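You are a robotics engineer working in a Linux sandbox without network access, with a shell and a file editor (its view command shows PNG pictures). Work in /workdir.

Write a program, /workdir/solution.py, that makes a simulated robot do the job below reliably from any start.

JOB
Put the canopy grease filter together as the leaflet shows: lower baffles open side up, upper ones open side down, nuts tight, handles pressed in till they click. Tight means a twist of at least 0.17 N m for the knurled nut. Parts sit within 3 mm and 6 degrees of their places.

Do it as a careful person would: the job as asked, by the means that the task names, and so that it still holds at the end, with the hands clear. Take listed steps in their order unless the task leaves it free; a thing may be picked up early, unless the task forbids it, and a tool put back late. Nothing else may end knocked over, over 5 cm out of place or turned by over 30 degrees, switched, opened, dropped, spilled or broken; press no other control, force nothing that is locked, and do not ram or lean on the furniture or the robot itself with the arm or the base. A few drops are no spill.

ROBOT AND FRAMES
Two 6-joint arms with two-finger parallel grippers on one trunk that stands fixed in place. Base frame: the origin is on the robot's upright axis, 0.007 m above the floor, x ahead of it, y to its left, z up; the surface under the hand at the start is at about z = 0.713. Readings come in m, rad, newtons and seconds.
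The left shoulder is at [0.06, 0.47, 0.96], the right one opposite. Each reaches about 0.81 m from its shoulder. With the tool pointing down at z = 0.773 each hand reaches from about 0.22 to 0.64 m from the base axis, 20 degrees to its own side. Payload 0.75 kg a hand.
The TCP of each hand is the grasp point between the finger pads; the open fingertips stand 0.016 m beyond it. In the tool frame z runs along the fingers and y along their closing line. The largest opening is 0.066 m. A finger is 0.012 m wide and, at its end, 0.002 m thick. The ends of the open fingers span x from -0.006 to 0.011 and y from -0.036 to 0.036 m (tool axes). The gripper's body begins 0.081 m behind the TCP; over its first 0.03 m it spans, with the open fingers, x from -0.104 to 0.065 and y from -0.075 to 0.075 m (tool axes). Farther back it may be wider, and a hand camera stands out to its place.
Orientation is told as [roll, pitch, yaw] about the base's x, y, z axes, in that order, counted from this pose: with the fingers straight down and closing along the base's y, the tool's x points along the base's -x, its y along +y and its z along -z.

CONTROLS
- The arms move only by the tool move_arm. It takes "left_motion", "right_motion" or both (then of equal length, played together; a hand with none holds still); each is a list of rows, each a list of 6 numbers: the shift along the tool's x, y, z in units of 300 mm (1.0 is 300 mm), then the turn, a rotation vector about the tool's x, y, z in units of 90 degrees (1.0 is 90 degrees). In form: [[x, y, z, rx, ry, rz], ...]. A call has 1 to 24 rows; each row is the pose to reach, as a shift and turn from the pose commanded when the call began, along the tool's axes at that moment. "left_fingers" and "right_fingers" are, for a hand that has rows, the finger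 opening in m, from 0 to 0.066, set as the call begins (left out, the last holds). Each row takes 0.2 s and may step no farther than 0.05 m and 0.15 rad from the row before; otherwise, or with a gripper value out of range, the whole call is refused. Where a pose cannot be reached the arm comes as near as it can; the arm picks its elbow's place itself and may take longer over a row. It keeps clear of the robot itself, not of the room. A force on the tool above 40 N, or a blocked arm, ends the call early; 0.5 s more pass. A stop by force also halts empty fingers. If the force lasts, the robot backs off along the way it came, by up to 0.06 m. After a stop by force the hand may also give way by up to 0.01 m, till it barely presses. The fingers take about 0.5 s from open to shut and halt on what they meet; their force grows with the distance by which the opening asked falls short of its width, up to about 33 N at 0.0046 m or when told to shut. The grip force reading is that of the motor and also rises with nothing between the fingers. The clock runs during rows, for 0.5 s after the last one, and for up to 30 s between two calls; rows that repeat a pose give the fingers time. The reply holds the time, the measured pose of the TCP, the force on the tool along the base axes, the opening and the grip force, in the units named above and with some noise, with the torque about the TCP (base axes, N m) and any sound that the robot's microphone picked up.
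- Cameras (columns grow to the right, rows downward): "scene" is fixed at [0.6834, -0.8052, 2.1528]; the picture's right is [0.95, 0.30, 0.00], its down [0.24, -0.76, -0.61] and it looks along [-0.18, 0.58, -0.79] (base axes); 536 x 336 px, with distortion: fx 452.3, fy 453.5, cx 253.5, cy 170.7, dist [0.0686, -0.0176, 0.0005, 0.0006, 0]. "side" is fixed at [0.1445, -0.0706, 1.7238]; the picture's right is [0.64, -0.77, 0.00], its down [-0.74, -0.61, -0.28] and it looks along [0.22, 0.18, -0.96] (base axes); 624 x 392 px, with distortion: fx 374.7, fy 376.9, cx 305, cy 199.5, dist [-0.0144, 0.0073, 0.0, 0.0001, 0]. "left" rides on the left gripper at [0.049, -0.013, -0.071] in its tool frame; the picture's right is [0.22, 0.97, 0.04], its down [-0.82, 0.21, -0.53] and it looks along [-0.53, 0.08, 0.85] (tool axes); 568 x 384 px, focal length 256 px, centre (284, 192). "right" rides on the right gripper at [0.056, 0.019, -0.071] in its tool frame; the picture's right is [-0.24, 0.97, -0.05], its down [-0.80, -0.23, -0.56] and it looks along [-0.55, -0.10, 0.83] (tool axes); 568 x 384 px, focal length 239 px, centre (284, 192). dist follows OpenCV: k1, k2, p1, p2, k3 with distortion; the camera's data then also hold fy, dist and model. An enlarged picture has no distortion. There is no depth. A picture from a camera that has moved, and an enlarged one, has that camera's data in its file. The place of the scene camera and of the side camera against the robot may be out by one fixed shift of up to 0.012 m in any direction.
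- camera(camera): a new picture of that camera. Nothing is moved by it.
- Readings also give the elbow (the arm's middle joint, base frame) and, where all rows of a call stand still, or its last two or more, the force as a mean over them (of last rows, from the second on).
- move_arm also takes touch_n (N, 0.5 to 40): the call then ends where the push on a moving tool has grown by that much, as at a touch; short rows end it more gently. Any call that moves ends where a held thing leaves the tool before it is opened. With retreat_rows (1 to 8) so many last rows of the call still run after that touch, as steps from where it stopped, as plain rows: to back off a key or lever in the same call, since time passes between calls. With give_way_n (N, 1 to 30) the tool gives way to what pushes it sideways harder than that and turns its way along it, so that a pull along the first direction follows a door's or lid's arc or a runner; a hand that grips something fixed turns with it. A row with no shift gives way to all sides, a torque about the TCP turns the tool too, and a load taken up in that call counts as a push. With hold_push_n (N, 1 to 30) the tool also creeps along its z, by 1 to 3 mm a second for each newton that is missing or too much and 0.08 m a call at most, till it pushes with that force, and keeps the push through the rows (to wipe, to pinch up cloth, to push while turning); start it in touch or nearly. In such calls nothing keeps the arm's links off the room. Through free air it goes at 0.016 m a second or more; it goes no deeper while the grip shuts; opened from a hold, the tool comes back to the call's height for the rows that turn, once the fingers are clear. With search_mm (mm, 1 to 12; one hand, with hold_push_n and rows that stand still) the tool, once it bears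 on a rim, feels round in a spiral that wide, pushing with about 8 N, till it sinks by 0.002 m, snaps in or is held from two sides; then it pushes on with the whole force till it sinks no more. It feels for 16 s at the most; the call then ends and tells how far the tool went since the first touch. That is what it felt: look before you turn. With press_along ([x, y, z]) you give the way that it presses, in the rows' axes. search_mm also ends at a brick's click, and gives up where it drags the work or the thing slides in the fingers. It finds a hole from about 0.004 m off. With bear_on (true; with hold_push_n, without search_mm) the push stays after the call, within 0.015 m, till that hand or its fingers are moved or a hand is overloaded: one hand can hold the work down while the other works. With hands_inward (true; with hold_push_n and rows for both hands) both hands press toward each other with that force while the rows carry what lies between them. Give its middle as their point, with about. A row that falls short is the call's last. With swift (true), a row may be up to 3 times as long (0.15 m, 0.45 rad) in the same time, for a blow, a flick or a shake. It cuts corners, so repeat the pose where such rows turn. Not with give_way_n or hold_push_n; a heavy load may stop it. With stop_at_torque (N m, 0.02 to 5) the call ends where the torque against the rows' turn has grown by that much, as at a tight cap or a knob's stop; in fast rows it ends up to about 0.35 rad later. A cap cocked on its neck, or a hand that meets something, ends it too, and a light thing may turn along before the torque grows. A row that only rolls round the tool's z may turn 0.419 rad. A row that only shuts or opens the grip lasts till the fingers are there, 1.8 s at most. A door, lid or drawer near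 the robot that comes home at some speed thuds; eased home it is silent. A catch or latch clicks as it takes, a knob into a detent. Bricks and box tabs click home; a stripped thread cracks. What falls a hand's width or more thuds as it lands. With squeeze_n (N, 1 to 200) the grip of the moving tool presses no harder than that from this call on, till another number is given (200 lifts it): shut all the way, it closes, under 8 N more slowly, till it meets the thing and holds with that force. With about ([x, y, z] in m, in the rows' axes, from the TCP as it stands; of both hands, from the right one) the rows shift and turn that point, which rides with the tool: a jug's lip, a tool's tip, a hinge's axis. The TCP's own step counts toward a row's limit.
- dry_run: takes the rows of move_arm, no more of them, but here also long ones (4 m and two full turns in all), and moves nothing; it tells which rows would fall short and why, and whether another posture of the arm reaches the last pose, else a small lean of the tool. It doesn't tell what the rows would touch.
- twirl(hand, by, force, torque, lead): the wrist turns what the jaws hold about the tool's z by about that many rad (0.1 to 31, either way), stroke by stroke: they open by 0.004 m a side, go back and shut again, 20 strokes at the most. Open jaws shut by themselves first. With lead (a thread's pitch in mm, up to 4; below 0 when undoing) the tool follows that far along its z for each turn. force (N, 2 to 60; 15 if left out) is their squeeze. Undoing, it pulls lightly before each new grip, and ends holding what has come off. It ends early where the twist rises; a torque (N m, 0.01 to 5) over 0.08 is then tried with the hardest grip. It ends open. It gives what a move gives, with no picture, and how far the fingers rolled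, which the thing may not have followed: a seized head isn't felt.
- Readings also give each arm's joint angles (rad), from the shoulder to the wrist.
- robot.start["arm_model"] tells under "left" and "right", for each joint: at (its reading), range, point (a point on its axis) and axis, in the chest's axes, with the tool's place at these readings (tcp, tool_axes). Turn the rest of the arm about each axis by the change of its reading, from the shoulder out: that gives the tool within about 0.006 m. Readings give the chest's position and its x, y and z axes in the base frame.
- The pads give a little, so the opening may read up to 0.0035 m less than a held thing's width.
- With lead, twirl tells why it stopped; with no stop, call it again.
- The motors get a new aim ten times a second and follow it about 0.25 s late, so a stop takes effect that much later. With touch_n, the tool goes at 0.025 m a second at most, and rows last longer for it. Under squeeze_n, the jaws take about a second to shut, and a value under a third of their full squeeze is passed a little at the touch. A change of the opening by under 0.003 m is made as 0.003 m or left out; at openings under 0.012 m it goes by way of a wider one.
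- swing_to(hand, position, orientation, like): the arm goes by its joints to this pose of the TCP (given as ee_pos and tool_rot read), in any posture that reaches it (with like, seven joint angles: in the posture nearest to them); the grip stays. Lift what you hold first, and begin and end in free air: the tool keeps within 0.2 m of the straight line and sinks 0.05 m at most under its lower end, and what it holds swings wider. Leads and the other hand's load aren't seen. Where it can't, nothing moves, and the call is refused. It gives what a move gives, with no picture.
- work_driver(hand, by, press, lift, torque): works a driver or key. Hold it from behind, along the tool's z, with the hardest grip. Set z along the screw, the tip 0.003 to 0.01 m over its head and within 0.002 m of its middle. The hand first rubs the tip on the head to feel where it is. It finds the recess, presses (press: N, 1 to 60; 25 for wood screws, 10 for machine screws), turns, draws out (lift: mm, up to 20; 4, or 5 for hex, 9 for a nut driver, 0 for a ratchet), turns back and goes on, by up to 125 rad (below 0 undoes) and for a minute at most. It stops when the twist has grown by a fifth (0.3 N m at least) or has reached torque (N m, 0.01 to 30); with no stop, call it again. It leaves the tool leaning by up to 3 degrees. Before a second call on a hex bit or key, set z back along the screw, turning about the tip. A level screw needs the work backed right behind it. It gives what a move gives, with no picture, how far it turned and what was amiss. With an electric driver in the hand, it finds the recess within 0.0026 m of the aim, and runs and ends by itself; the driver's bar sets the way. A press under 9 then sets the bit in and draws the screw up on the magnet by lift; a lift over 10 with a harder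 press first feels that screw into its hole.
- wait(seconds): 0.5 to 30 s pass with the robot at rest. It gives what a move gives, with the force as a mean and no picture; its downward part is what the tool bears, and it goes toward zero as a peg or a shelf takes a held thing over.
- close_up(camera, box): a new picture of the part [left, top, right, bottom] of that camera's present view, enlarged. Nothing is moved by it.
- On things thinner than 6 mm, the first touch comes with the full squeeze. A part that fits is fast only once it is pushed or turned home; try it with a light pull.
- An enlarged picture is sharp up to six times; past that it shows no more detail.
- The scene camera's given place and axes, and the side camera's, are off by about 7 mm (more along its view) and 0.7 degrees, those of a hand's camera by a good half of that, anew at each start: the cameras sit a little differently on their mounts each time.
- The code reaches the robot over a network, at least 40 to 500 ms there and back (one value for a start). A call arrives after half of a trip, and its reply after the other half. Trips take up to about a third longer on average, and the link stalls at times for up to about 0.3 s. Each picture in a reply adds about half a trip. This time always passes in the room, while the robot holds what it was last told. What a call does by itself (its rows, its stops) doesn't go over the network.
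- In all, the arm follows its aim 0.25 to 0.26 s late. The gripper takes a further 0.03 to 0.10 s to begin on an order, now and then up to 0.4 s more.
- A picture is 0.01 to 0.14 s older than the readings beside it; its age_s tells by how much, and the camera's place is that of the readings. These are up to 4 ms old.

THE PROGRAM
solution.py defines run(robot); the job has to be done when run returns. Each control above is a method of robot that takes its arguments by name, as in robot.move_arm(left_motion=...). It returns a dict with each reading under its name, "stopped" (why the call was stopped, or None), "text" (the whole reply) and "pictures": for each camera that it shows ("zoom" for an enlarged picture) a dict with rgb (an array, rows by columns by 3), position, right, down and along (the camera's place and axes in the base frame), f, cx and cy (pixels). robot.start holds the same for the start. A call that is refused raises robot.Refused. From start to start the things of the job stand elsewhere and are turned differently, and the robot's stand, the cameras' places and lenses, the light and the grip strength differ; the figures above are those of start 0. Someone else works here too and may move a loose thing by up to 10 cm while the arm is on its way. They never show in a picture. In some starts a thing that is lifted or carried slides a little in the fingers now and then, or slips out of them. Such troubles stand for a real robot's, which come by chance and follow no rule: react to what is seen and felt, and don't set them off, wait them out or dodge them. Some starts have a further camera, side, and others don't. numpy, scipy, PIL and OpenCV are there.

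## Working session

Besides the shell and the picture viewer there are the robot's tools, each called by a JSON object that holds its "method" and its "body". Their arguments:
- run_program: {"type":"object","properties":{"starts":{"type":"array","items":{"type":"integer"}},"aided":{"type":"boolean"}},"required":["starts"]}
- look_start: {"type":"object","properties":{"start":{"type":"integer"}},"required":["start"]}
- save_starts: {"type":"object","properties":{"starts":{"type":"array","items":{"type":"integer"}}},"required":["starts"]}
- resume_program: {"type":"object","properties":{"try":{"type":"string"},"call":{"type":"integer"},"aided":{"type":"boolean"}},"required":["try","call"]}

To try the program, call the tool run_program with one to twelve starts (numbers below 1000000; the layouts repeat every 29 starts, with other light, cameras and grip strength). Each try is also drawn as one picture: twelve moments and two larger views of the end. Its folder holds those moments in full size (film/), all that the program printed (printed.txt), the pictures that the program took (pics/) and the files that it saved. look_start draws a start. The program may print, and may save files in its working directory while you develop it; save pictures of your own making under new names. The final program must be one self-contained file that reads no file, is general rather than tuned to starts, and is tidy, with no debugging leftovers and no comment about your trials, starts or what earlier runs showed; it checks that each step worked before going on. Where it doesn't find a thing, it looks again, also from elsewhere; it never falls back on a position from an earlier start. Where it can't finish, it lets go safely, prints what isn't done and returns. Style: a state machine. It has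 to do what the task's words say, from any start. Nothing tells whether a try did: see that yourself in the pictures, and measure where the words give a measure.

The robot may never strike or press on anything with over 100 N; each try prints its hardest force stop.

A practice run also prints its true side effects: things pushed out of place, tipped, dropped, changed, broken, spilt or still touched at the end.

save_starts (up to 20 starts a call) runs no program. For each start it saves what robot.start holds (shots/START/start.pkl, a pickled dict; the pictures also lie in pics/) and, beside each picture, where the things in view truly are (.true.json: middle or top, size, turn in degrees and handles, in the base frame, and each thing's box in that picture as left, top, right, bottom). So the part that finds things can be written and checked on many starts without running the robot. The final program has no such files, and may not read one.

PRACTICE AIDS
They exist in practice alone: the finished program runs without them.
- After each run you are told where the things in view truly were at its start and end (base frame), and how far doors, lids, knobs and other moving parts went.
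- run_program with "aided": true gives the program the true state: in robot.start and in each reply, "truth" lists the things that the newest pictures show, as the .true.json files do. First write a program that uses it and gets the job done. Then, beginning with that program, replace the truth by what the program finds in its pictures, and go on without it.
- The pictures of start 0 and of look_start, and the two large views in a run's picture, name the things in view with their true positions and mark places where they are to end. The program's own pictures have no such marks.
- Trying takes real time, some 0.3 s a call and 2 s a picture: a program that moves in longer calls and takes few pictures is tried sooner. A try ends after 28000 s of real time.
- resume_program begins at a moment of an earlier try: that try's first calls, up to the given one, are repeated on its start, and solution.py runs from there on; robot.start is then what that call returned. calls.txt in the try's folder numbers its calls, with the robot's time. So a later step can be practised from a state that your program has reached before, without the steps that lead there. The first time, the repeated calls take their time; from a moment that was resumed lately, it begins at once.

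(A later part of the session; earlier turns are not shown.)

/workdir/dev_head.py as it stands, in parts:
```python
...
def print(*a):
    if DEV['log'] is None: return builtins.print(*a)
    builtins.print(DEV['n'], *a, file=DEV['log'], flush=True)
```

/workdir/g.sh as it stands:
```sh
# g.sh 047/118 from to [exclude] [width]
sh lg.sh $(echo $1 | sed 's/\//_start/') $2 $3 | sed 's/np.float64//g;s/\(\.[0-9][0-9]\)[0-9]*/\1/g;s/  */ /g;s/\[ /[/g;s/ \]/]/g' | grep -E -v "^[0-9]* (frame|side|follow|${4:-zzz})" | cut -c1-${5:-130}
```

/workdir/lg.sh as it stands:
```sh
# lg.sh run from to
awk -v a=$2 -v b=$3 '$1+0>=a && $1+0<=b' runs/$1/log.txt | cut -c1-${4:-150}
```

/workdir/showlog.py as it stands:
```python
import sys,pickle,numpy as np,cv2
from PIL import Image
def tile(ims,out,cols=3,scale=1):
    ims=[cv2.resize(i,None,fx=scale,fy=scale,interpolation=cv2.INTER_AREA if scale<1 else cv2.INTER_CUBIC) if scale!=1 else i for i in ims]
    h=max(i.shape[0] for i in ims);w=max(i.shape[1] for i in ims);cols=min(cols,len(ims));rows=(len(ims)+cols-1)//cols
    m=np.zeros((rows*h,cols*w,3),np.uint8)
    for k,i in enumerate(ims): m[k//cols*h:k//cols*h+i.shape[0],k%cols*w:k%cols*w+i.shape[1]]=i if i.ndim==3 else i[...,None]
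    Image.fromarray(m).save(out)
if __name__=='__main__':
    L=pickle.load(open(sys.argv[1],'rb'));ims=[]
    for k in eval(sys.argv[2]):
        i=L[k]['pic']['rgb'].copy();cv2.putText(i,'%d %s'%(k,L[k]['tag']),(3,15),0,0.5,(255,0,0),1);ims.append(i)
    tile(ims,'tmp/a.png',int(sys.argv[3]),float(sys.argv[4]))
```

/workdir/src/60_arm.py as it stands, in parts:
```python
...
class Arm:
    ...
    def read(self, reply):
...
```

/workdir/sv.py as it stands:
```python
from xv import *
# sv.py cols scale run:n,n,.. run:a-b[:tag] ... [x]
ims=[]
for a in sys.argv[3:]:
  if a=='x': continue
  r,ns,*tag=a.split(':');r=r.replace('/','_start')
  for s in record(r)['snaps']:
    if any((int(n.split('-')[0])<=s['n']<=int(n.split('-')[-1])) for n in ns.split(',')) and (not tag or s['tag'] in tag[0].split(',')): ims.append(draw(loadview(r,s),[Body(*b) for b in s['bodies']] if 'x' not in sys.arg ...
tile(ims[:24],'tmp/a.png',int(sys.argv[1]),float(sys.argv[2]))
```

```bash
cd /workdir && cat > /tmp/cf.py <<'E'
import glob,re,collections,numpy as np
d=collections.defaultdict(list)
for f in sorted(glob.glob('runs/05[1457]_start*/log.txt')+glob.glob('runs/04[4-9]_start*/log.txt')):
    L=open(f).read().split('\n')
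    for i,l in enumerate(L):
        m=re.match(r'(\d+) confirm (\w+) ([\d.]+) \[(.*)\]',l)
        if m and i and ('== fetch' in L[i-1] or '== clear' in L[i-1] or '== drag' in L[i-1] or 'route' in L[i-1]):
            v=np.array(m[4].split(),float)
            nxt=[x for x in L[i+1:i+4] if ' load ' in x or 'Setback' in x][:1]
            d[m[2]].append((float(m[3]),np.hypot(*v[:2]),f[5:8]+'/'+f.split('start')[1][:-8]+':'+m[1],re.sub(r'(\.\d\d)\d*',r'\1',nxt[0])[:50] if nxt else ''))
for k,v in d.items():
    s=np.array([x[0] for x in v]); print(k,len(s),np.quantile(s,[.01,.03,.1,.5,.9]), np.quantile([x[1] for x in v],[.5,.9,.99]))
    for x in sorted(v)[:14]: print('   ',x[0],round(x[1],1),x[2],x[3])
E
python /tmp/cf.py
```

```text
handle 156 [0.159 0.4   0.565 0.78  0.84 ] [1.09146686 2.24878167 4.85954721]
    0.0 0.1 054/161:915 915 Setback: the handle is not where it was
    0.06 5.0 055/161:521 521 Setback: the handle is not where it was
    0.24 1.7 054/161:1361 1361 Setback: the handle is not where it was
    0.37 1.4 047/120:1506 1506 Setback: the handle is not where it was
    0.4 0.8 047/120:1192 1192 Setback: the handle is not where it was
    0.4 2.3 047/118:1690 1690 Setback: the handle is not where it was
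    0.46 0.2 047/120:1211 1220 load [0.4  0.47 0.64] 232 [0.16 3.06 1.27 8.1
    0.46 1.0 047/118:1287 1296 load [0.85 0.78] 134 [-0.2  -1.49  1.41 -0.  
    0.46 1.3 047/118:1458 1463 Setback: the handle is not between the finger
    0.46 1.3 047/118:982 990 load [0.27 0.81] 131 [-0.05 -1.76  5.67 -0.99 
    0.5 0.5 047/118:1675 1682 load [0.27 0.43 0.31] 184 [-0.58 -4.38 -1.1  
    0.51 1.2 047/123:1102 1111 load [0.8  0.78] 144 [-0.09 -0.42  0.63 -0.  
    0.52 1.4 046/15:2 8 load [0.74 0.76] 182 [-0.16 -3.11  1.32 -0.77  0
    0.53 1.0 047/118:1271 1279 load [0.43 0.65] 192 [-0.19 -4.67 -0.7   0.35
nut 467 [0.6532 0.7498 0.81   0.87   0.91  ] [0.95210294 2.03008373 3.14560707]
    0.01 0.7 051/153:65 65 Setback: the nut is not where it was
    0.03 5.3 055/26:232 232 Setback: the nut is not where it was
    0.47 1.3 057/50:1029 1034 Setback: the fingers don't get round the nut
    0.56 0.4 051/145:68 68 Setback: the nut lies on its other face
    0.64 1.0 057/47:582 593 load [0.73 0.77] 0 [-0.64  0.52  1.14  0.58  1
    0.66 1.3 051/145:72 72 Setback: the nut lies on its other face
    0.71 1.8 054/161:519 530 load [0.71 0.75] 0 [ 0.25 -0.55  2.56 -0.75 -1
    0.72 0.8 047/119:910 918 load [0.74 0.72] 131 [ 0.19  0.02  0.06  0.02 
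    0.72 1.2 047/118:576 581 load [0.87] 146 [-0.48 -0.07  0.38  0.02 -0.01
    0.73 0.5 054/160:485 496 load [0.77 0.73] 0 [-0.28  0.09 -0.1  -0.02 -0
    0.73 0.5 057/52:566 575 load [0.67 0.68] 0 [-0.21 -0.15 -0.13 -0.64 -1
    0.73 1.4 051/149:671 684 load [0.6  0.59] 0 [-0.38  0.04 -0.36  0.   -0
    0.74 0.3 055/23:543 550 load [0.72 0.71] 0 [ 0.05  0.83  0.26 -0.04 -0
    0.74 1.3 047/122:876 
baffle 635 [0.1434 0.3312 0.764  0.83   0.89  ] [1.04847508 2.44826025 4.54974402]
    0.0 0.0 054/162:142 142 Setback: the baffle is not where it was
    0.08 0.3 047/125:539 539 Setback: the baffle is not where it was
    0.09 12.2 047/117:171 171 Setback: the baffle is not where it was
    0.11 2.3 054/154:101 101 Setback: the baffle is not where it was
    0.12 3.2 055/24:426 426 Setback: the baffle is not where it was
    0.13 6.6 055/25:412 412 Setback: the baffle is not where it was
    0.14 0.6 055/23:362 362 Setback: the baffle is not where it was
    0.15 0.7 057/52:444 444 Setback: the baffle is not where it was
    0.17 11.4 051/146:302 302 Setback: the baffle is not where it was
    0.19 0.3 054/154:490 490 Setback: the baffle is not where it was
    0.19 7.6 047/125:193 193 Setback: the baffle is not where it was
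    0.22 0.9 047/125:560 560 Setback: the baffle is not where it was
    0.22 8.7 057/53:503 503 Setback: the baffle is not where it was
    0.23 0.7 047/125:474 474 Setback: the baffle is not where it was
comb 193 [0.4984 0.74   0.8    0.85   0.89  ] [0.9404786  2.31022126 8.63940618]
    0.06 8.6 057/54:249 249 Setback: the comb is not where it was
    0.48 8.1 047/119:234 240 load [0.71 0.65] 221 [-0.71 -0.18  0.65  0.02 
    0.5 8.7 057/53:234 240 load [0.47 0.47 0.41] 0 [ 0.56  0.46  0.28  0.
    0.68 3.3 057/54:278 285 load [0.65 0.68] 0 [-2.23 -0.38 -2.65 -0.97  0
    0.72 1.0 051/145:312 321 load [0.65 0.64] 0 [-0.23 -0.01 -0.14 -0.29 -0
    0.74 0.2 054/161:251 257 load [0.61 0.56] 0 [-0.56 -0.06  0.15 -0.05 -0
    0.74 0.3 055/161:275 281 load [0.6  0.55] 0 [ 0.05  0.07  0.19 -0.02  0
    0.74 0.8 057/53:543 550 load [0.7  0.64] 0 [ 0.15  0.17  0.48  0.06 -0
    0.75 0.8 057/52:307 314 load [0.7  0.62] 0 [-0.1   0.14 -0.73  0.45 -0
    0.75 1.8 055/25:336 342 load [0.68 0.66] 0 [-1.34 -0.22 -0.54 -0.01  0
    0.77 0.9 047/118:334 342 load [0.71 0.66] 309 [-0.45  0.07  0.06 -0.37 
    0.77 1.0 047/116:291 298 load [0.7  0.63] 245 [ 0.23  0.    0.01  0.1  
    0.78 1.9 057/50:297 305 load [0.73 0.67] 0 [ 0.36  0.13 -0.36  0.25 -0
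    0.79 1.5 057/57:395 401 load [0.68 0.67] 0 [ 0.1  -0.23 -1.34  0.13 -0
strip 125 [0.7124 0.7516 0.82   0.89   0.92  ] [0.52773099 1.13408812 1.66822853]
    0.64 0.0 047/118:476 481 load [0.8 0.8] 168 [-0.06  0.09 -1.96  2.22  0
    0.71 0.4 047/125:701 710 load [0.86] 192 [ 0.18 -0.02  0.57 -0.22 -0.17
    0.72 0.5 054/152:623 631 load [0.8  0.74] 0 [-0.06  0.68 -0.32 -0.19 -0
    0.73 0.7 054/160:415 424 load [0.74 0.85] 0 [ 0.02 -0.01 -2.58  2.95  0
    0.76 1.0 047/122:423 429 load [0.89] 225 [ 0.96  0.12 -0.64  0.19  0.37
    0.77 1.7 047/122:451 459 load [0.94] 264 [ 1.08  0.16 -0.57  0.1   0.27
    0.8 0.3 047/125:622 629 load [0.88] 185 [ 0.05 -0.19 -0.01  0.44  0.29
    0.8 1.2 054/162:472 481 load [0.86 0.84] 0 [ 0.57 -0.28 -0.94  0.42  0
    0.81 0.2 057/51:495 503 load [0.83 0.86] 0 [ 0.74  0.72 -1.59  3.65 -0
    0.82 0.1 047/125:662 669 load [0.77 0.71] 186 [ 0.16 -0.11 -0.08  0.26 
    0.82 0.3 055/21:536 544 load [0.79 0.88] 0 [-0.32  0.74 -0.47  4.83 -1
    0.82 0.5 047/116:505 513 load [0.89] 200 [-0.05  0.29 -0.07  0.39  0.02
    0.82 0.6 047/125:730 738 load [0.88] 182 [-0.04 -0.14 -0.16  0.5   0.14
    0.82 1.0 047/119:744 751 load [0.92] 197 [ 0.16 -0.04 -0.66  0.14  0.01
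block 15 [0.8056 0.8168 0.856  0.91   0.946 ] [0.55145263 1.07691669 2.61830329]
    0.8 2.9 047/127:96 102 load [0.83 0.8 ] 49 [ 1.33  0.1  -0.04 -0.02  
    0.84 0.3 047/127:120 126 load [0.69 0.64] 99 [-0.65  0.05 -0.12 -0.07 -
    0.88 1.0 047/127:144 149 load [0.78 0.75] 53 [ 1.18  0.07 -0.11 -0.02  
    0.89 1.1 047/122:66 72 load [0.7  0.64] 175 [ 0.37  0.22  0.06  0.12 -
    0.9 0.5 054/157:589 
    0.9 0.8 051/156:65 72 load [0.85 0.79] 0 [-0.19 -0.03  0.47 -0.04  0.
    0.91 0.3 054/157:567 573 Setback: the fingers don't get round the block
    0.91 0.8 047/127:66 75 load [0.83 0.78] 65 [ 0.18  0.28 -0.14 -0.04  0
    0.92 0.8 051/150:64 70 load [0.61 0.58] 0 [ 0.58  0.07  0.25 -0.26 -0.
    0.94 0.3 054/164:67 74 load [0.85 0.82] 0 [-0.11 -0.03  0.46 -0.02 -0.
    0.94 0.5 047/127:173 178 load [0.93] 75 [-0.79  0.07 -0.33 -0.09 -0.12 
    0.94 0.6 054/160:68 74 load [0.95] 0 [ 0.81 -0.16 -0.4  -0.09  0.04 -0
    0.94 0.7 047/121:65 76 load [0.95] 72 [ 0.53  0.16  0.07 -0.09 -0.19  
    0.95 0.3 054/157:632 640 load [0.66 0.59] 0 [-0.3  -0.05 -0.13 -0.07  0
```

```bash
cd /workdir && sed -i 's/for x in sorted(v)\[:14\]/for x in [x for x in sorted(v) if .3<x[0]<.72 and k=="baffle"]/' /tmp/cf.py && python /tmp/cf.py; cat src/85_fit.py
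```

```text
handle 156 [0.159 0.4   0.565 0.78  0.84 ] [1.09146686 2.24878167 4.85954721]
nut 467 [0.6532 0.7498 0.81   0.87   0.91  ] [0.95210294 2.03008373 3.14560707]
baffle 635 [0.1434 0.3312 0.764  0.83   0.89  ] [1.04847508 2.44826025 4.54974402]
    0.31 0.2 047/125:519 519 Setback: the baffle is not where it was
    0.33 1.1 051/156:199 199 Setback: the baffle is not where it was
    0.39 1.6 047/116:215 215 Setback: the baffle is not where it was
    0.42 0.7 051/146:209 209 Setback: the baffle is not where it was
    0.48 12.3 047/126:152 156 Setback: the baffle is not between the fingers
    0.62 0.1 054/155:550 556 load [0.86 0.81] 0.29 [ 0.34  0.1  -0.54  0.07
    0.63 1.0 047/121:884 889 Setback: the baffle is not between the fingers
    0.65 0.4 047/116:173 181 load [0.73 0.75] 381 [ 1.96 -0.57 -1.88 -1.94 
    0.65 0.7 054/163:499 507 load [0.57 0.77] 0.29 [ 1.37 -1.4   0.84 -4.81
    0.68 2.2 057/47:495 502 load [0.62 0.83] 0.28 [-0.03  0.5   3.38  7.16
    0.7 0.7 057/50:509 516 load [0.74 0.72] 0.28 [-0.14 -0.24 -0.26  0.05
    0.7 1.5 057/52:97 104 load [0.69 0.67] 0.26 [-0.1   0.14 -0.53 -0.15
    0.71 0.5 047/120:216 223 load [0.76 0.71] 352 [-0.44  0.04 -0.36 -0.16 
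    0.71 1.7 057/50:605 611 load [0.86 0.84] 0.30 [-0.92 -0.39  0.47 -1.58
    0.71 2.1 054/161:171 177 load [0.69 0.63] 0.27 [-0.77  0.18  0.24  0.  
comb 193 [0.4984 0.74   0.8    0.85   0.89  ] [0.9404786  2.31022126 8.63940618]
strip 125 [0.7124 0.7516 0.82   0.89   0.92  ] [0.52773099 1.13408812 1.66822853]
block 15 [0.8056 0.8168 0.856  0.91   0.946 ] [0.55145263 1.07691669 2.61830329]


# ---------------------------------------------------------------------------
# Fitting one part into the frame.
# ---------------------------------------------------------------------------

FULL_ROLL = 2.8
THREAD_PITCH = 1 * MM
TIGHT = 0.17
SLIGHT_DOUBT = spread([0.6, 0.6, 0.4], [0.1, 0.1, 0.25])


class Fitter(Handler):
    def sees_frame(self, view, guide=None, doubt=spread([2.5, 2.5, 0.7], [0.2, 0.2, 0.9])):
        """Finds where the assembly stands as seen from this view, and most exactly the guide in it; tells if it shows."""
        table, before = self.table, self.table.frame.pose
        unknown = Unknown(table.assembly, doubt)
        share, count = locate([view], table.assembly, unknown, table.parts, 500)
        fine = Unknown(table.assembly, spread(0.5, [0.1, 0.1, 0.2]))
        fit([view], [guide or table.frame], [fine], table.bodies, (2, 1, 0.7))
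        print('frame', round(share, 2), count, unknown.total / SC, fine.total / SC, np.array(agreement([view], [guide or table.frame], table.bodies)))  #dev
        if share > 0.36 and count > 60:
            return True
        table.set_frame(before)
        return False

    def check_frame(self, view, **options):
        if not self.sees_frame(view, **options):
            raise Trouble("the frame is not where it was")

    def look_round(self, points, views, count, arms=None):
        """Adds views of these points from other sides, and makes all agree on where the assembly stands."""
        frame, relative = self.table.frame, []
        for k in range(count):
            if k == len(views):
                views.append(self.look_at(points, arms=arms, heights=(0.1, 0.16), earlier=views))
            self.table.set_frame(frame.pose)
            self.check_frame(views[k])
            relative.append(inv(frame.pose) @ views[k].pose)
        self.table.set_frame(frame.pose)
        for view, place in zip(views, relative):
            view.pose = frame.pose @ place
        return views

    def find_perch(self, part, seat, step, views):
        """Finds which of the ways in which a long part may lie over this seat the views bear out best, and how well."""
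        frame, bodies = self.table.frame, [*self.table.assembly, part]
        for view in views:
            locate([view], bodies, Unknown(view, spread([2.5, 2.5, 1], [0.3, 0.3, 0.9]), part.middle), self.table.parts, 500)
        cameras, results = [view.pose for view in views], []
        seated, *others = frame.pose @ perches(step, seat)
        others.sort(key=lambda place: -likeness(views, Body(part.kind, place), self.table.assembly, 2.0))
        for part.pose in [seated, *others[:6]]:
            for view, camera in zip(views, cameras):
                view.pose = camera
            unknowns = [Unknown(part, spread([0.6, 0.6, 0.2], [1, 0.05, 0.2], part.pose[:3, :3]))]
            fit(views, bodies, unknowns + [Unknown(view, spread(1, 0.4), part.middle) for view in views], (), (2.5, 1.5, 1), 7.0)
            share = agreement(views, [part], bodies)[0]
            results.append((share + 2 * agreement(views, self.table.assembly, bodies)[0], share, part.pose))
        print('perch', np.array([r[0] for r in results]) - results[0][0])  #dev
        _, share, part.pose = max(results, key=lambda result: result[0])
        return share

    def lies_in_seat(self, part, seat, step, views):
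        """Finds how a part lies that should be in this seat; tells whether it is."""
        part.pose = self.table.frame.pose @ seat
        if part.kind in ("nut", "handle"):
            doubt = spread([0.8, 0.5, 2], [0.5, 0.5, 0.1] if part.kind == "nut" else [2, 0.7, 0.2], part.pose[:3, :3])
            share, _ = locate(views, [part], Unknown(part, doubt), self.table.bodies, 500)
        else:
            share = self.find_perch(part, seat, step, views)
        print('inspect', part.kind, round(share, 2), 0, self.misfit(part, seat).ravel() / MM, round(part.pose[2, 1] / DEG, 1))  #dev
        return share > (0.36 if part.kind == "nut" else 0.48) and self.has_entered(part, seat, step)

    def has_entered(self, part, seat, step):
        misfit = self.misfit(part, seat)
        return norm(misfit[:, :2]).max() < 3 * MM and misfit[:, 2].max() < step.allowance and part.pose[2, 2] * seat[2, 2] > 0.98

    def misfit(self, part, seat):
        """For each end of a part, how far it is from its seat, along the frame's axes."""
        ends = np.outer(SIDES, [part.shape.high[0] * (part.kind != "nut"), 0, 0])
        return apply(inv(self.table.frame.pose) @ part.pose, ends) - apply(seat, ends)

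    def look_past(self, arm, place, targets):
        """Goes to the pose nearest to this one from which the load hides none of one of these groups of points."""
        shifts = grid((-0.13, -0.13), (0.13, 0.13), 0, 0.015)
        lens = copy.copy(arm.lens)
        lens.pose, lens.free = place @ arm.mount, arm.unmasked(arm.lens, arm.opening)
        back = arm.grasp @ inv(place)
        points = targets - shifts[:, None, None]
        seen = lens.shows(lens.project(points), 25)
        seen &= ~arm.load.shape.hides(apply(back, points.reshape(-1, 3)), apply(back, lens.pose[:3, 3])).reshape(seen.shape)
        cost = (20 * (1 - seen.mean(2)) + 30 * norm(points - lens.pose[:3, 3]).mean(2)).min(1) + 20 * norm(shifts)
        cost += self.effort(arm, pose(shifts) @ place, arm.load, 8 * MM)
        cost[self.table.room(apply(inv(back), arm.load.shape.corners) + shifts[:, None]).min(1) < 10 * MM] = np.inf
        self.travel(arm, shifted(place, shifts[cost.argmin()] * np.isfinite(cost.min())))
        DEV['tag'] = 'past'  #dev
        return arm.look()

    def line_up(self, arm, **options):
        """Finds the load and the assembly in one picture."""
        DEV['tag'] = 'over'  #dev
        view = arm.look()
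        self.check_load(arm, view)
        self.check_frame(view, **options)

    def height_over(self, arm, seat):
        """Looks how far over the seat the higher end of the load is."""
        print('lower', DEV['settle'], self.misfit(arm.load, seat).ravel() / MM, arm.push)  #dev
        DEV['tag'] = 'in'  #dev
        self.check_load(arm, arm.look())
        print('   in', self.misfit(arm.load, seat).ravel() / MM)  #dev
        return self.misfit(arm.load, seat)[:, 2].max()

    def lay_baffle(self, arm, seat, step):
        """Dips one end of the baffle between its guides, shoves it against the wall and lowers the other.
        If that lands on the far wall the next shove is longer; if on a guide, the frame has turned, and it is shorter."""
        part, frame = arm.load, self.table.frame
        half, low, bottom = part.shape.high[0], step.entry / 4, apply(seat, part.shape.corners)[:, 2].min()
        slope, shove = (step.entry + 7 * MM - low) / (2 * half), 3 * MM

        def way(end):
            hinge = pose([end * half, 0, bottom])
            stages = [(-5 * MM, step.entry + 13 * MM, slope), (-5 * MM, step.entry + 5 * MM, slope), (-5 * MM, low, slope),
                      (shove - MM, low, slope), (shove, low, 0), (0, step.release, 0)]
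            moves = [pose([end * ahead, 0, height], rot_y(end * tilt)) for ahead, height, tilt in stages]
            return frame.pose @ hinge @ moves @ inv(hinge) @ seat @ arm.grasp

        end = min(SIDES, key=lambda end: self.effort(arm, way(end)[3:4], part, 0)[0])
        self.travel(arm, way(end)[0])
        for _ in range(4):
            self.line_up(arm)
            above, ready, *rest = way(end)
            arm.move(ready, pace=0.006, rest=1)
            arm.settle(ready, (1.5, 1.5), apply(inv(arm.pose), part.core[[0, -1]]))
            arm.move(*rest, pace=0.003, rest=1)
            height = self.height_over(arm, seat)
            if height < step.release + 5 * MM:
                return
            shove += 1.5 * MM if abs(bottom + height - WALL * MM) < 4 * MM else -2.5 * MM
            arm.move(raised(arm.pose, step.entry), above, pace=0.008, rest=1)
        raise Trouble("the baffle does not go in")

    def find_holes(self, arm, seat, step):
        """Bears down lightly and, if need be, stirs; tells whether both ends have gone on."""
        frame = self.table.frame
        touch = frame.pose @ raised(seat, step.entry - MM) @ arm.grasp
        arm.touch_down(touch, 5 * MM)
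        for radius in (0, 2 * MM, 3.2 * MM, 4.5 * MM):
            if radius:
                arm.stir(touch, radius, 5 * MM)
            if self.height_over(arm, seat) < step.entry - 2.5 * MM:
                return True
            misfit = self.misfit(arm.load, seat)
            if np.ptp(misfit[:, 2]) > 10 * MM:
                break
            touch = shifted(touch, -frame.pose[:3, :2] @ np.clip(0.5 * misfit[:, :2].mean(0), -MM, MM))
        return False

    def sink(self, arm, seat, step):
        """Takes the load down the studs. If it catches on the way, it is jiggled between loose fingers."""
        frame = self.table.frame
        for height in np.arange(step.release, step.entry - 9 * MM, 7 * MM)[::-1]:
            arm.move(frame.pose @ raised(seat, height) @ arm.grasp, pace=0.004, rest=1)
            print('sink', self.misfit(arm.load, seat).ravel() / MM, arm.push)  #dev
            reached = self.misfit(arm.load, seat)[:, 2].mean()
            if reached > height + 5 * MM or arm.push > BEARING:
                break
        place = frame.pose @ raised(seat, max(reached, step.release)) @ arm.grasp
        caught = max(reached, self.height_over(arm, seat) - MM) > 2 * step.release
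        arm.move(place, rest=3, fingers=arm.opening + 3.5 * MM)
        for radius in (3.5, 4.5, 5.5) if caught else ():
            peek(self, arm, seat)  #dev
            arm.stir(place, radius * MM)

    def thread_on(self, arm, seat, step):
        """Lowers a comb or strip over its two studs."""
        frame, part = self.table.frame, arm.load
        studs = np.array([[(end * STUD_Y + x, y, step.entry / MM) for x in (-12, 12) for y in (-12, 0, 12)] for end in SIDES]) * MM
        for _ in range(4):
            self.table.set_frame(frame.pose)
            above = frame.pose @ raised(seat, step.entry + 16 * MM) @ arm.grasp
            self.check_frame(self.look_past(arm, above, apply(frame.pose @ seat, studs)))
            arm.move(*self.route(arm, frame.pose @ raised(seat, step.entry + 12 * MM) @ arm.grasp), rest=1)
            self.line_up(arm, doubt=SLIGHT_DOUBT)
            if self.find_holes(arm, seat, step):
                return self.sink(arm, seat, step)
            arm.rise(step.entry + 10 * MM - self.misfit(part, seat)[:, 2].min())
            if arm.leeway(frame.pose @ raised(seat, step.release) @ arm.grasp) < 0:
                break
        raise Trouble(f"the {part.kind} does not go on")

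    def find_pins(self, arm, seat, strip):
        """Finds the held handle from its own hand's picture and the idle hand's, which shows pins and holes."""
        table, handle = self.table, arm.load
        fingers = Body("fingers", arm.pose, finger_shape(arm.opening, FINGER))
        DEV['tag'] = 'pins'  #dev
        own = arm.look()
        seen = self.sees_frame(own, strip)
        field = np.array(list(itertools.product((-70, 0, 70), (-40, 0, 40), (-20, 45)))) * MM
        side = self.watch(self.other(arm), apply(table.frame.pose @ seat, field))
        share, _ = locate([side], table.assembly, Unknown(side, spread(6, 0.5), handle.middle), [handle, fingers])
        print('  side', round(share, 2), _)  #dev
        if share < 0.4 and not seen:
            raise Trouble("the frame is not where it was")
        if share < 0.4:
            return self.check_load(arm, own)
        fit([side], [strip], [Unknown(side, spread(0.5, 0.1), handle.middle)], [*table.bodies, fingers], (2, 1, 0.7))
        results = []
        for scale in (0.25, 1, 2):
            handle.pose = arm.pose @ inv(arm.grasp)
            unknown = Unknown(handle, scale ** 2 * spread([2.5, 0.8, 2.5], [6, 6, 1.5], arm.pose[:3, :3]), arm.tip)
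            results.append((locate([own, side], [handle], unknown, [strip, fingers], 3000, 3)[0], handle.pose))
            if results[-1][0] > 0.78 - 0.1 * scale:
                break
        share, place = max(results, key=lambda result: result[0])
        if share < 0.4:
            return self.check_load(arm, own)
        print('  pins', np.array([r[0] for r in results]), step_between(np.eye(4), arm.grasp @ inv(arm.pose) @ place) / SC, (apply(inv(table.frame.pose @ seat) @ place, np.array([[-35, 0, -6.6], [35, 0, -6.6]]) * MM) / MM - [[-35, 0, 0], [35, 0, 0]]).ravel())  #dev
        handle.pose, arm.grasp = place, inv(place) @ arm.pose

    def set_handle(self, arm, seat, step):
        """Sets the pins down on the strip, corrected each time by what they missed their holes by, till they go in."""
        frame, fitted, handle = self.table.frame, self.table.fitted, arm.load
        strip = min((body for body in fitted if body.kind == "strip"), key=lambda body: norm((fitted[body] - seat)[:3, 3]))
        self.travel(arm, frame.pose @ raised(seat, step.entry + 12 * MM) @ arm.grasp)
        self.find_pins(arm, seat, strip)
        drift = np.zeros(6)
        for attempt in range(9):
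            scatter = attempt * RANDOM.normal(size=6) * [0.1 * MM, 0.1 * MM, 0, 0, 0, 0.1 * DEG]
            touch = frame.pose @ stepped(raised(seat, step.entry), scatter - drift) @ arm.grasp
            if arm.leeway(touch) < 0:
                break
            arm.touch_down(touch, 5 * MM)
            self.find_pins(arm, seat, strip)
            misfit = self.misfit(handle, seat)
            depth = step.entry - misfit[:, 2].max()
            if np.clip(depth + 0.3 * MM, 0, 2.5 * MM) > max(norm(misfit[:, :2]).max(), 0.7 * MM):
                return
            drift += np.clip(step_between(seat, inv(frame.pose) @ handle.pose), -0.03, 0.03) * [0.5, 0.5, 0, 0, 0, 0.5]
            drift[:2] = np.clip(drift[:2], -2.5 * MM, 2.5 * MM)
        raise Trouble("the handle's pins don't find their holes")

    def start_nut(self, arm, seat, step):
        """Sets the nut on its stud, turns it, and tries with a light pull whether the thread has taken."""
        frame, nut = self.table.frame, arm.load

        def over(height):
            tool = pose(apply(frame.pose, seat[:3, 3]), DOWN)
            tool = tool @ pose(rotation=rot_z(-FULL_ROLL - arm.inverse(tool)[5]))
            return shifted(tool, height * UP - tool[:3, :3] @ inv(arm.grasp)[:3, 3])

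        self.travel(arm, over(step.entry + 24 * MM))
        for _ in range(4):
            DEV['tag'] = 'over'  #dev
            self.check_frame(arm.look())
            view = arm.look(apply(frame.pose, seat[:3, 3]) + 20 * MM * UP, 2.0)
            self.check_load(arm, view)
            self.check_frame(view, doubt=spread(0.4, 0.1))
            if not centred(arm.grasp[None])[0]:
                raise Rethink("the nut sits askew in the fingers")
            arm.touch_down(over(step.entry), 4.5 * MM)
            print('on', DEV['settle'], self.misfit(nut, seat)[0] / MM, arm.push)  #dev
            arm.roll(2 * FULL_ROLL)
            print('rolled', self.misfit(nut, seat)[0] / MM)  #dev
            at_rest = arm.pose
            arm.move(arm.dipped(at_rest, -8 * MM), pace=0.004, rest=1)
            print('pulled', self.misfit(nut, seat)[0] / MM, arm.push)  #dev
            DEV['tag'] = 'in'  #dev
            view = arm.look(nut.middle, 1.5)
            self.check_load(arm, view)
            self.check_frame(view)
            print('seen', self.misfit(nut, seat)[0] / MM)  #dev
            *aside, height = self.misfit(nut, seat)[0]
            if norm(aside) < 5 * MM and height < step.allowance:
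                return arm.move(at_rest)
            arm.roll(-FULL_ROLL - 0.1 - arm.joints[5])
            arm.move(raised(arm.pose, 10 * MM), over(step.entry + 24 * MM), pace=0.005, rest=1)
        raise Trouble("the nut does not take the thread")

    def regrip_nut(self, arm, nut, seat, aside=0.0):
        """Opens the hand, turns it back and takes the nut again, so far aside of the tool's axis."""
        frame = self.table.frame
        arm.move(raised(arm.pose, MM), rest=1, fingers=34 * MM)
        arm.roll(-FULL_ROLL - arm.joints[5])
        DEV['tag'] = 'nut'  #dev
        view = arm.look(nut.middle, 1.5)
        self.check_frame(view, doubt=spread([1.5, 1.5, 0.4], [0.1, 0.1, 0.7]))
        stud = apply(frame.pose, seat[:3, 3])[:2]
        nut.pose = pose([*stud, nut.pose[2, 3]])
        unknown = Unknown(nut, spread(1.2, 0.1))
        share, _ = locate([view], [nut], unknown, tries=500)
        sight = nut.middle - view.pose[:3, 3]
        nut.pose = shifted(nut.pose, 0.6 * sight * ((stud - nut.pose[:2, 3]) @ sight[:2]) / (sight[:2] @ sight[:2]))
        print('nut', round(share, 2), unknown.total[:3] / MM, self.misfit(nut, seat)[0] / MM)  #dev
        if share < 0.4:
            raise Trouble("the nut is not on its stud")
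        place = pose(nut.pose[:3, 3] + (TIP[2] + 4.5 * MM) * UP, levelled(arm.pose[:3, :3])) @ pose([-aside, 0, 0])
        arm.settle(place, (1, 1.2), tries=3)
        arm.move(rest=1, fingers=0)
        if abs(arm.opening - 22 * MM) > 2.5 * MM:
            raise Trouble("the nut is not between the fingers")

    def pull_tight(self, arm, friction):
        """Turns on in small steps; tells whether the twist has risen well past what is asked."""
        twists = []
        while arm.joints[5] < FULL_ROLL + 0.1 and len(twists) < 20:
            arm.roll(0.035)
            twists.append(arm.twist - friction)
            if np.greater(twists, 1.55 * TIGHT).sum() > 1 or np.greater(twists, 1.2 * TIGHT).sum() > 5:
                print('tight', np.array(twists), friction, arm.opening)  #dev
                return True
        print('loose', np.array(twists), friction)  #dev
        return False

    def tighten(self, arm, nut, seat):
        """Runs the nut down stroke by stroke, slowly toward the end, and pulls it tight in the middle of the pads."""
        arm.load, frictions = None, []
        for _ in range(16):
            self.regrip_nut(arm, nut, seat)
            turns_left = self.misfit(nut, seat)[0, 2] / THREAD_PITCH
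            arm.roll(0.2)
            frictions.append(arm.twist)
            friction = np.clip(np.median(frictions), 0.05, 0.15)
            if arm.twist > friction + 0.1 or arm.roll(2 * FULL_ROLL - 0.2, 0.4 if turns_left > 1.2 else 0.12, stop_at_torque=0.1):
                self.regrip_nut(arm, nut, seat, 0.8 * TIP[0])
                if self.pull_tight(arm, friction):
                    loosen_test(self, arm, nut, seat, friction)  #dev
                    if min(turns_left, self.misfit(nut, seat)[0, 2] / THREAD_PITCH) > 3:
                        raise Trouble("the nut binds before it is down")
                    return
            else:
                nut.pose = raised(nut.pose, -0.8 * THREAD_PITCH)
        raise Trouble("the nut does not come tight")

    def press(self, arm):
        """Presses down harder and harder till something snaps in; tells whether it did."""
        start = place = arm.pose
        while not arm.load.clicked:
            if arm.push > 33 or start[2, 3] - place[2, 3] > 40 * MM:
                arm.move(start, pace=0.006)
                return False
            place = shifted(place, (start - arm.pose)[:3, 3] * [0.7, 0.7, 0] - 2.5 * MM * UP)
            arm.move(place, pace=0.002, rest=1)
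            st(arm, arm.load.clicked)  #dev
        arm.move(raised(arm.pose, -4 * MM), pace=0.006)
        return arm.load.clicked

    def click_in(self, arm, seat, step):
        for _ in range(3):
            if self.press(arm):
                return
            self.lift(arm)
            self.set_handle(arm, seat, step)
        raise Trouble("the handle does not click")
```

```bash
cd /workdir && cat xrev.py xck.py xv.py; sh g.sh 057/53 266 345 '' 160; ls runs/057_start53/ck | head -30
```

```text
from xck import *
from t14 import ortho
def cases(pat):
    out=[]
    for d in sorted(glob.glob('runs/'+pat)):
        r=d.split('/')[1]
        sn=record(r)['snaps']
        for n in sorted(int(f.split('/')[-1][:-4]) for f in glob.glob(d+'/ck/*.pkl')):
            if restore(f'{d}/ck/{n}.pkl')[1].__name__=='review': out.append((r,n))
    return out
def case(r,n,stage=0):
    J,s=restore(f'runs/{r}/ck/{n}.pkl')
    L=[l.split() for l in open(f'runs/{r}/log.txt')];L=[l for l in L if len(l)>3 and l[1]=='review' and int(l[0])>n]
    end=int(L[stage][0])
    vs=[loadview(r,s) for s in record(r)['snaps'] if n<s['n']<=end]
    T=J.table;part=J.part or T.frame
    if part in T.parts: T.parts.remove(part)
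    reach=float(L[stage][2])+.06
    return J,vs,np.maximum(part.skin.min(0)[:2]-reach,WORK_LOW),np.minimum(part.skin.max(0)[:2]+reach,WORK_HIGH)
def plan(J,vs,new,text,c=None,half=.19,res=.001):
    T=J.table;c=(J.part or T.frame).middle if c is None else c
    z=np.mean([b.middle[2] for b in new]) if new else T.level+.015
    im,px=ortho(vs,z,c[:2]-half,c[:2]+half,res)
    for b in T.bodies:
        if b in new or b not in T.fitted:
            for p in px(b.corners): cv2.circle(im,tuple(p.tolist()),2 if b in new else 1,(255,0,0) if b in new else (0,255,0),-1)
    cv2.putText(im,text,(3,15),0,0.5,(255,0,255),1);return im[:int(2*half/res),:int(2*half/res)]
if __name__=='__main__':
    C=[]
    for a in sys.argv[1:]: C+=[(a.split(':')[0].replace('/','_start'),int(a.split(':')[1]))] if ':' in a else cases(a.replace('/','_start'))
    ims=[]
    for r,n in C:
        print('#',r,n);J,vs,lo,hi=case(r,n);old=list(J.table.parts);t=time.time();J.table.update(vs,lo,hi,J.guesses());print('%.0f s'%(time.time()-t))
        ims.append(plan(J,vs,[b for b in J.table.parts if b not in old],f'{r} {n}'))
    tile(ims,'tmp/a.png',4,1)
from xv import *
class Proxy: pass
exec(open('e0.py').read().split('def begin')[0])
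def brief(J):
    T=J.table
    print('level',T.level,'frame',T.frame.pose[:3,3],heading(T.frame.pose)/DEG)
    for b in T.parts: print(b.kind,b.middle/MM,round(heading(b.pose)/DEG),b.upright,'reach',[round(norm((b.middle-a.shoulder)[:2]),3) for a in J.arms])
    for a in SIDES:
        for b in SIDES:
            p=apply(T.frame.pose,np.array([a*85,b*125,49])*MM);print('stud',p/MM,[round(norm((p-x.shoulder)[:2]),3) for x in J.arms])
if __name__=='__main__':
    J,s=restore(sys.argv[1]);brief(J)
import glob,sys
for f in ['dev_head.py']+sorted(glob.glob('src/*.py')): exec(compile(open(f).read(),f,'exec'))
import json
from showlog import tile
def rundir(r): return sorted(glob.glob(f'runs/{r}*' if '_' not in str(r) else f'runs/{r}'))[-1]
import functools
@functools.lru_cache(4)
def record(r):
    R=pickle.load(open(rundir(r)+'/rec.pkl','rb'));fs=sorted(glob.glob(rundir(r)+'/pics/*_zoom.png'),key=lambda f:int(f.split('/')[-1].split('_')[0]))
    ns=[c[0] for c in R['calls'] if c[1]=='close_up'];R['files']=dict(zip(ns,fs[-len(ns):]));return R
def loadview(r,s):
    f=record(r)['files'][s['n']][:-4];p=json.load(open(f+'.json'));p['rgb']=cv2.imread(f+'.png')[...,::-1];v=View(p,s['pose']);v.n=s['n'];v.cam=s['cam']
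    v.free=cv2.resize(np.unpackbits(s['free'],1)[:,:v.size[0]//4],tuple(v.size),interpolation=cv2.INTER_NEAREST);return v
def draw(view,bodies,text='',s=1,labels=None):
    im=cv2.resize(view.rgb,None,fx=s,fy=s,interpolation=cv2.INTER_CUBIC)
    fr=cv2.resize(view.free,None,fx=s,fy=s,interpolation=cv2.INTER_NEAREST)
    im[(fr==0)]=np.minimum(im[fr==0].astype(int)+[0,0,40],255)
    for k,b in enumerate(bodies):
        o=Outline(view,b,bodies,3.0)
        for p,g in zip(o.pixels,o.support()):
            x,y=((p+.5)*s).astype(int);im[y:y+1,x:x+1]=(0,255,0) if g>.5 else (255,0,0)
        if labels and len(o): cv2.putText(im,labels[k],tuple((o.pixels.mean(0)*s).astype(int).tolist()),0,0.4,(0,0,255),1)
    cv2.putText(im,text,(3,15),0,0.5,(255,0,255),1);return im
266 perch [0. -0.01 0.01 0. -0.02 0.03 -0.03]
266 inspect comb 0.39 0 [-0.33 -0.49 28.37 -0.8 0.98 0.06] 0.2
266 Setback: the comb does not lie in its seat
277 review 0.05 5
277 guesses [0.43 0.43 0.42 0.42 0.42 0.42]
277 comb 0.43 | 0.43
294 review 0.13 10
294 guesses [0.45 0.43 0.43 0.42 0.42 0.42]
294 comb 0.47 | 0.45
310 review 0.25 16
310 confirm baffle 0.84 [1.06 0.2 -0.54 0.01 0.19 0.03]
310 guesses [0.43 0.42 0.42 0.42 0.42 0.41]
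310 comb 0.47 | 0.43
338 review 1 26
338 guesses [0.43 0.42 0.42 0.42 0.42 0.41]
338 found comb [174.17 -149.54 28.41] -90 [-0. 0.96 0.26]
338 comb 0.62 | 0.60
338 == fetch combs 7.58 right [0.54 -0.1] [0. 0. 8.] [-0.34 0. -0.94]
341 confirm comb 0.82 [-0.8 0.27 0.51 -0.08 0.29 0.14]
345 take right comb room 15.8 (1, array([1.43, 0.79])) (0, array([1.62, 0.45])) w 17.0 4.0 [-0.48 1.19 -0.51 0.2 -0.23 0.27]
111.pkl
138.pkl
153.pkl
176.pkl
192.pkl
218.pkl
232.pkl
266.pkl
338.pkl
353.pkl
397.pkl
424.pkl
453.pkl
499.pkl
505.pkl
541.pkl
63.pkl
88.pkl
```

```bash
cd /workdir && python sv.py 3 0.9 057/53:267-290
```

```text
(no output)
```

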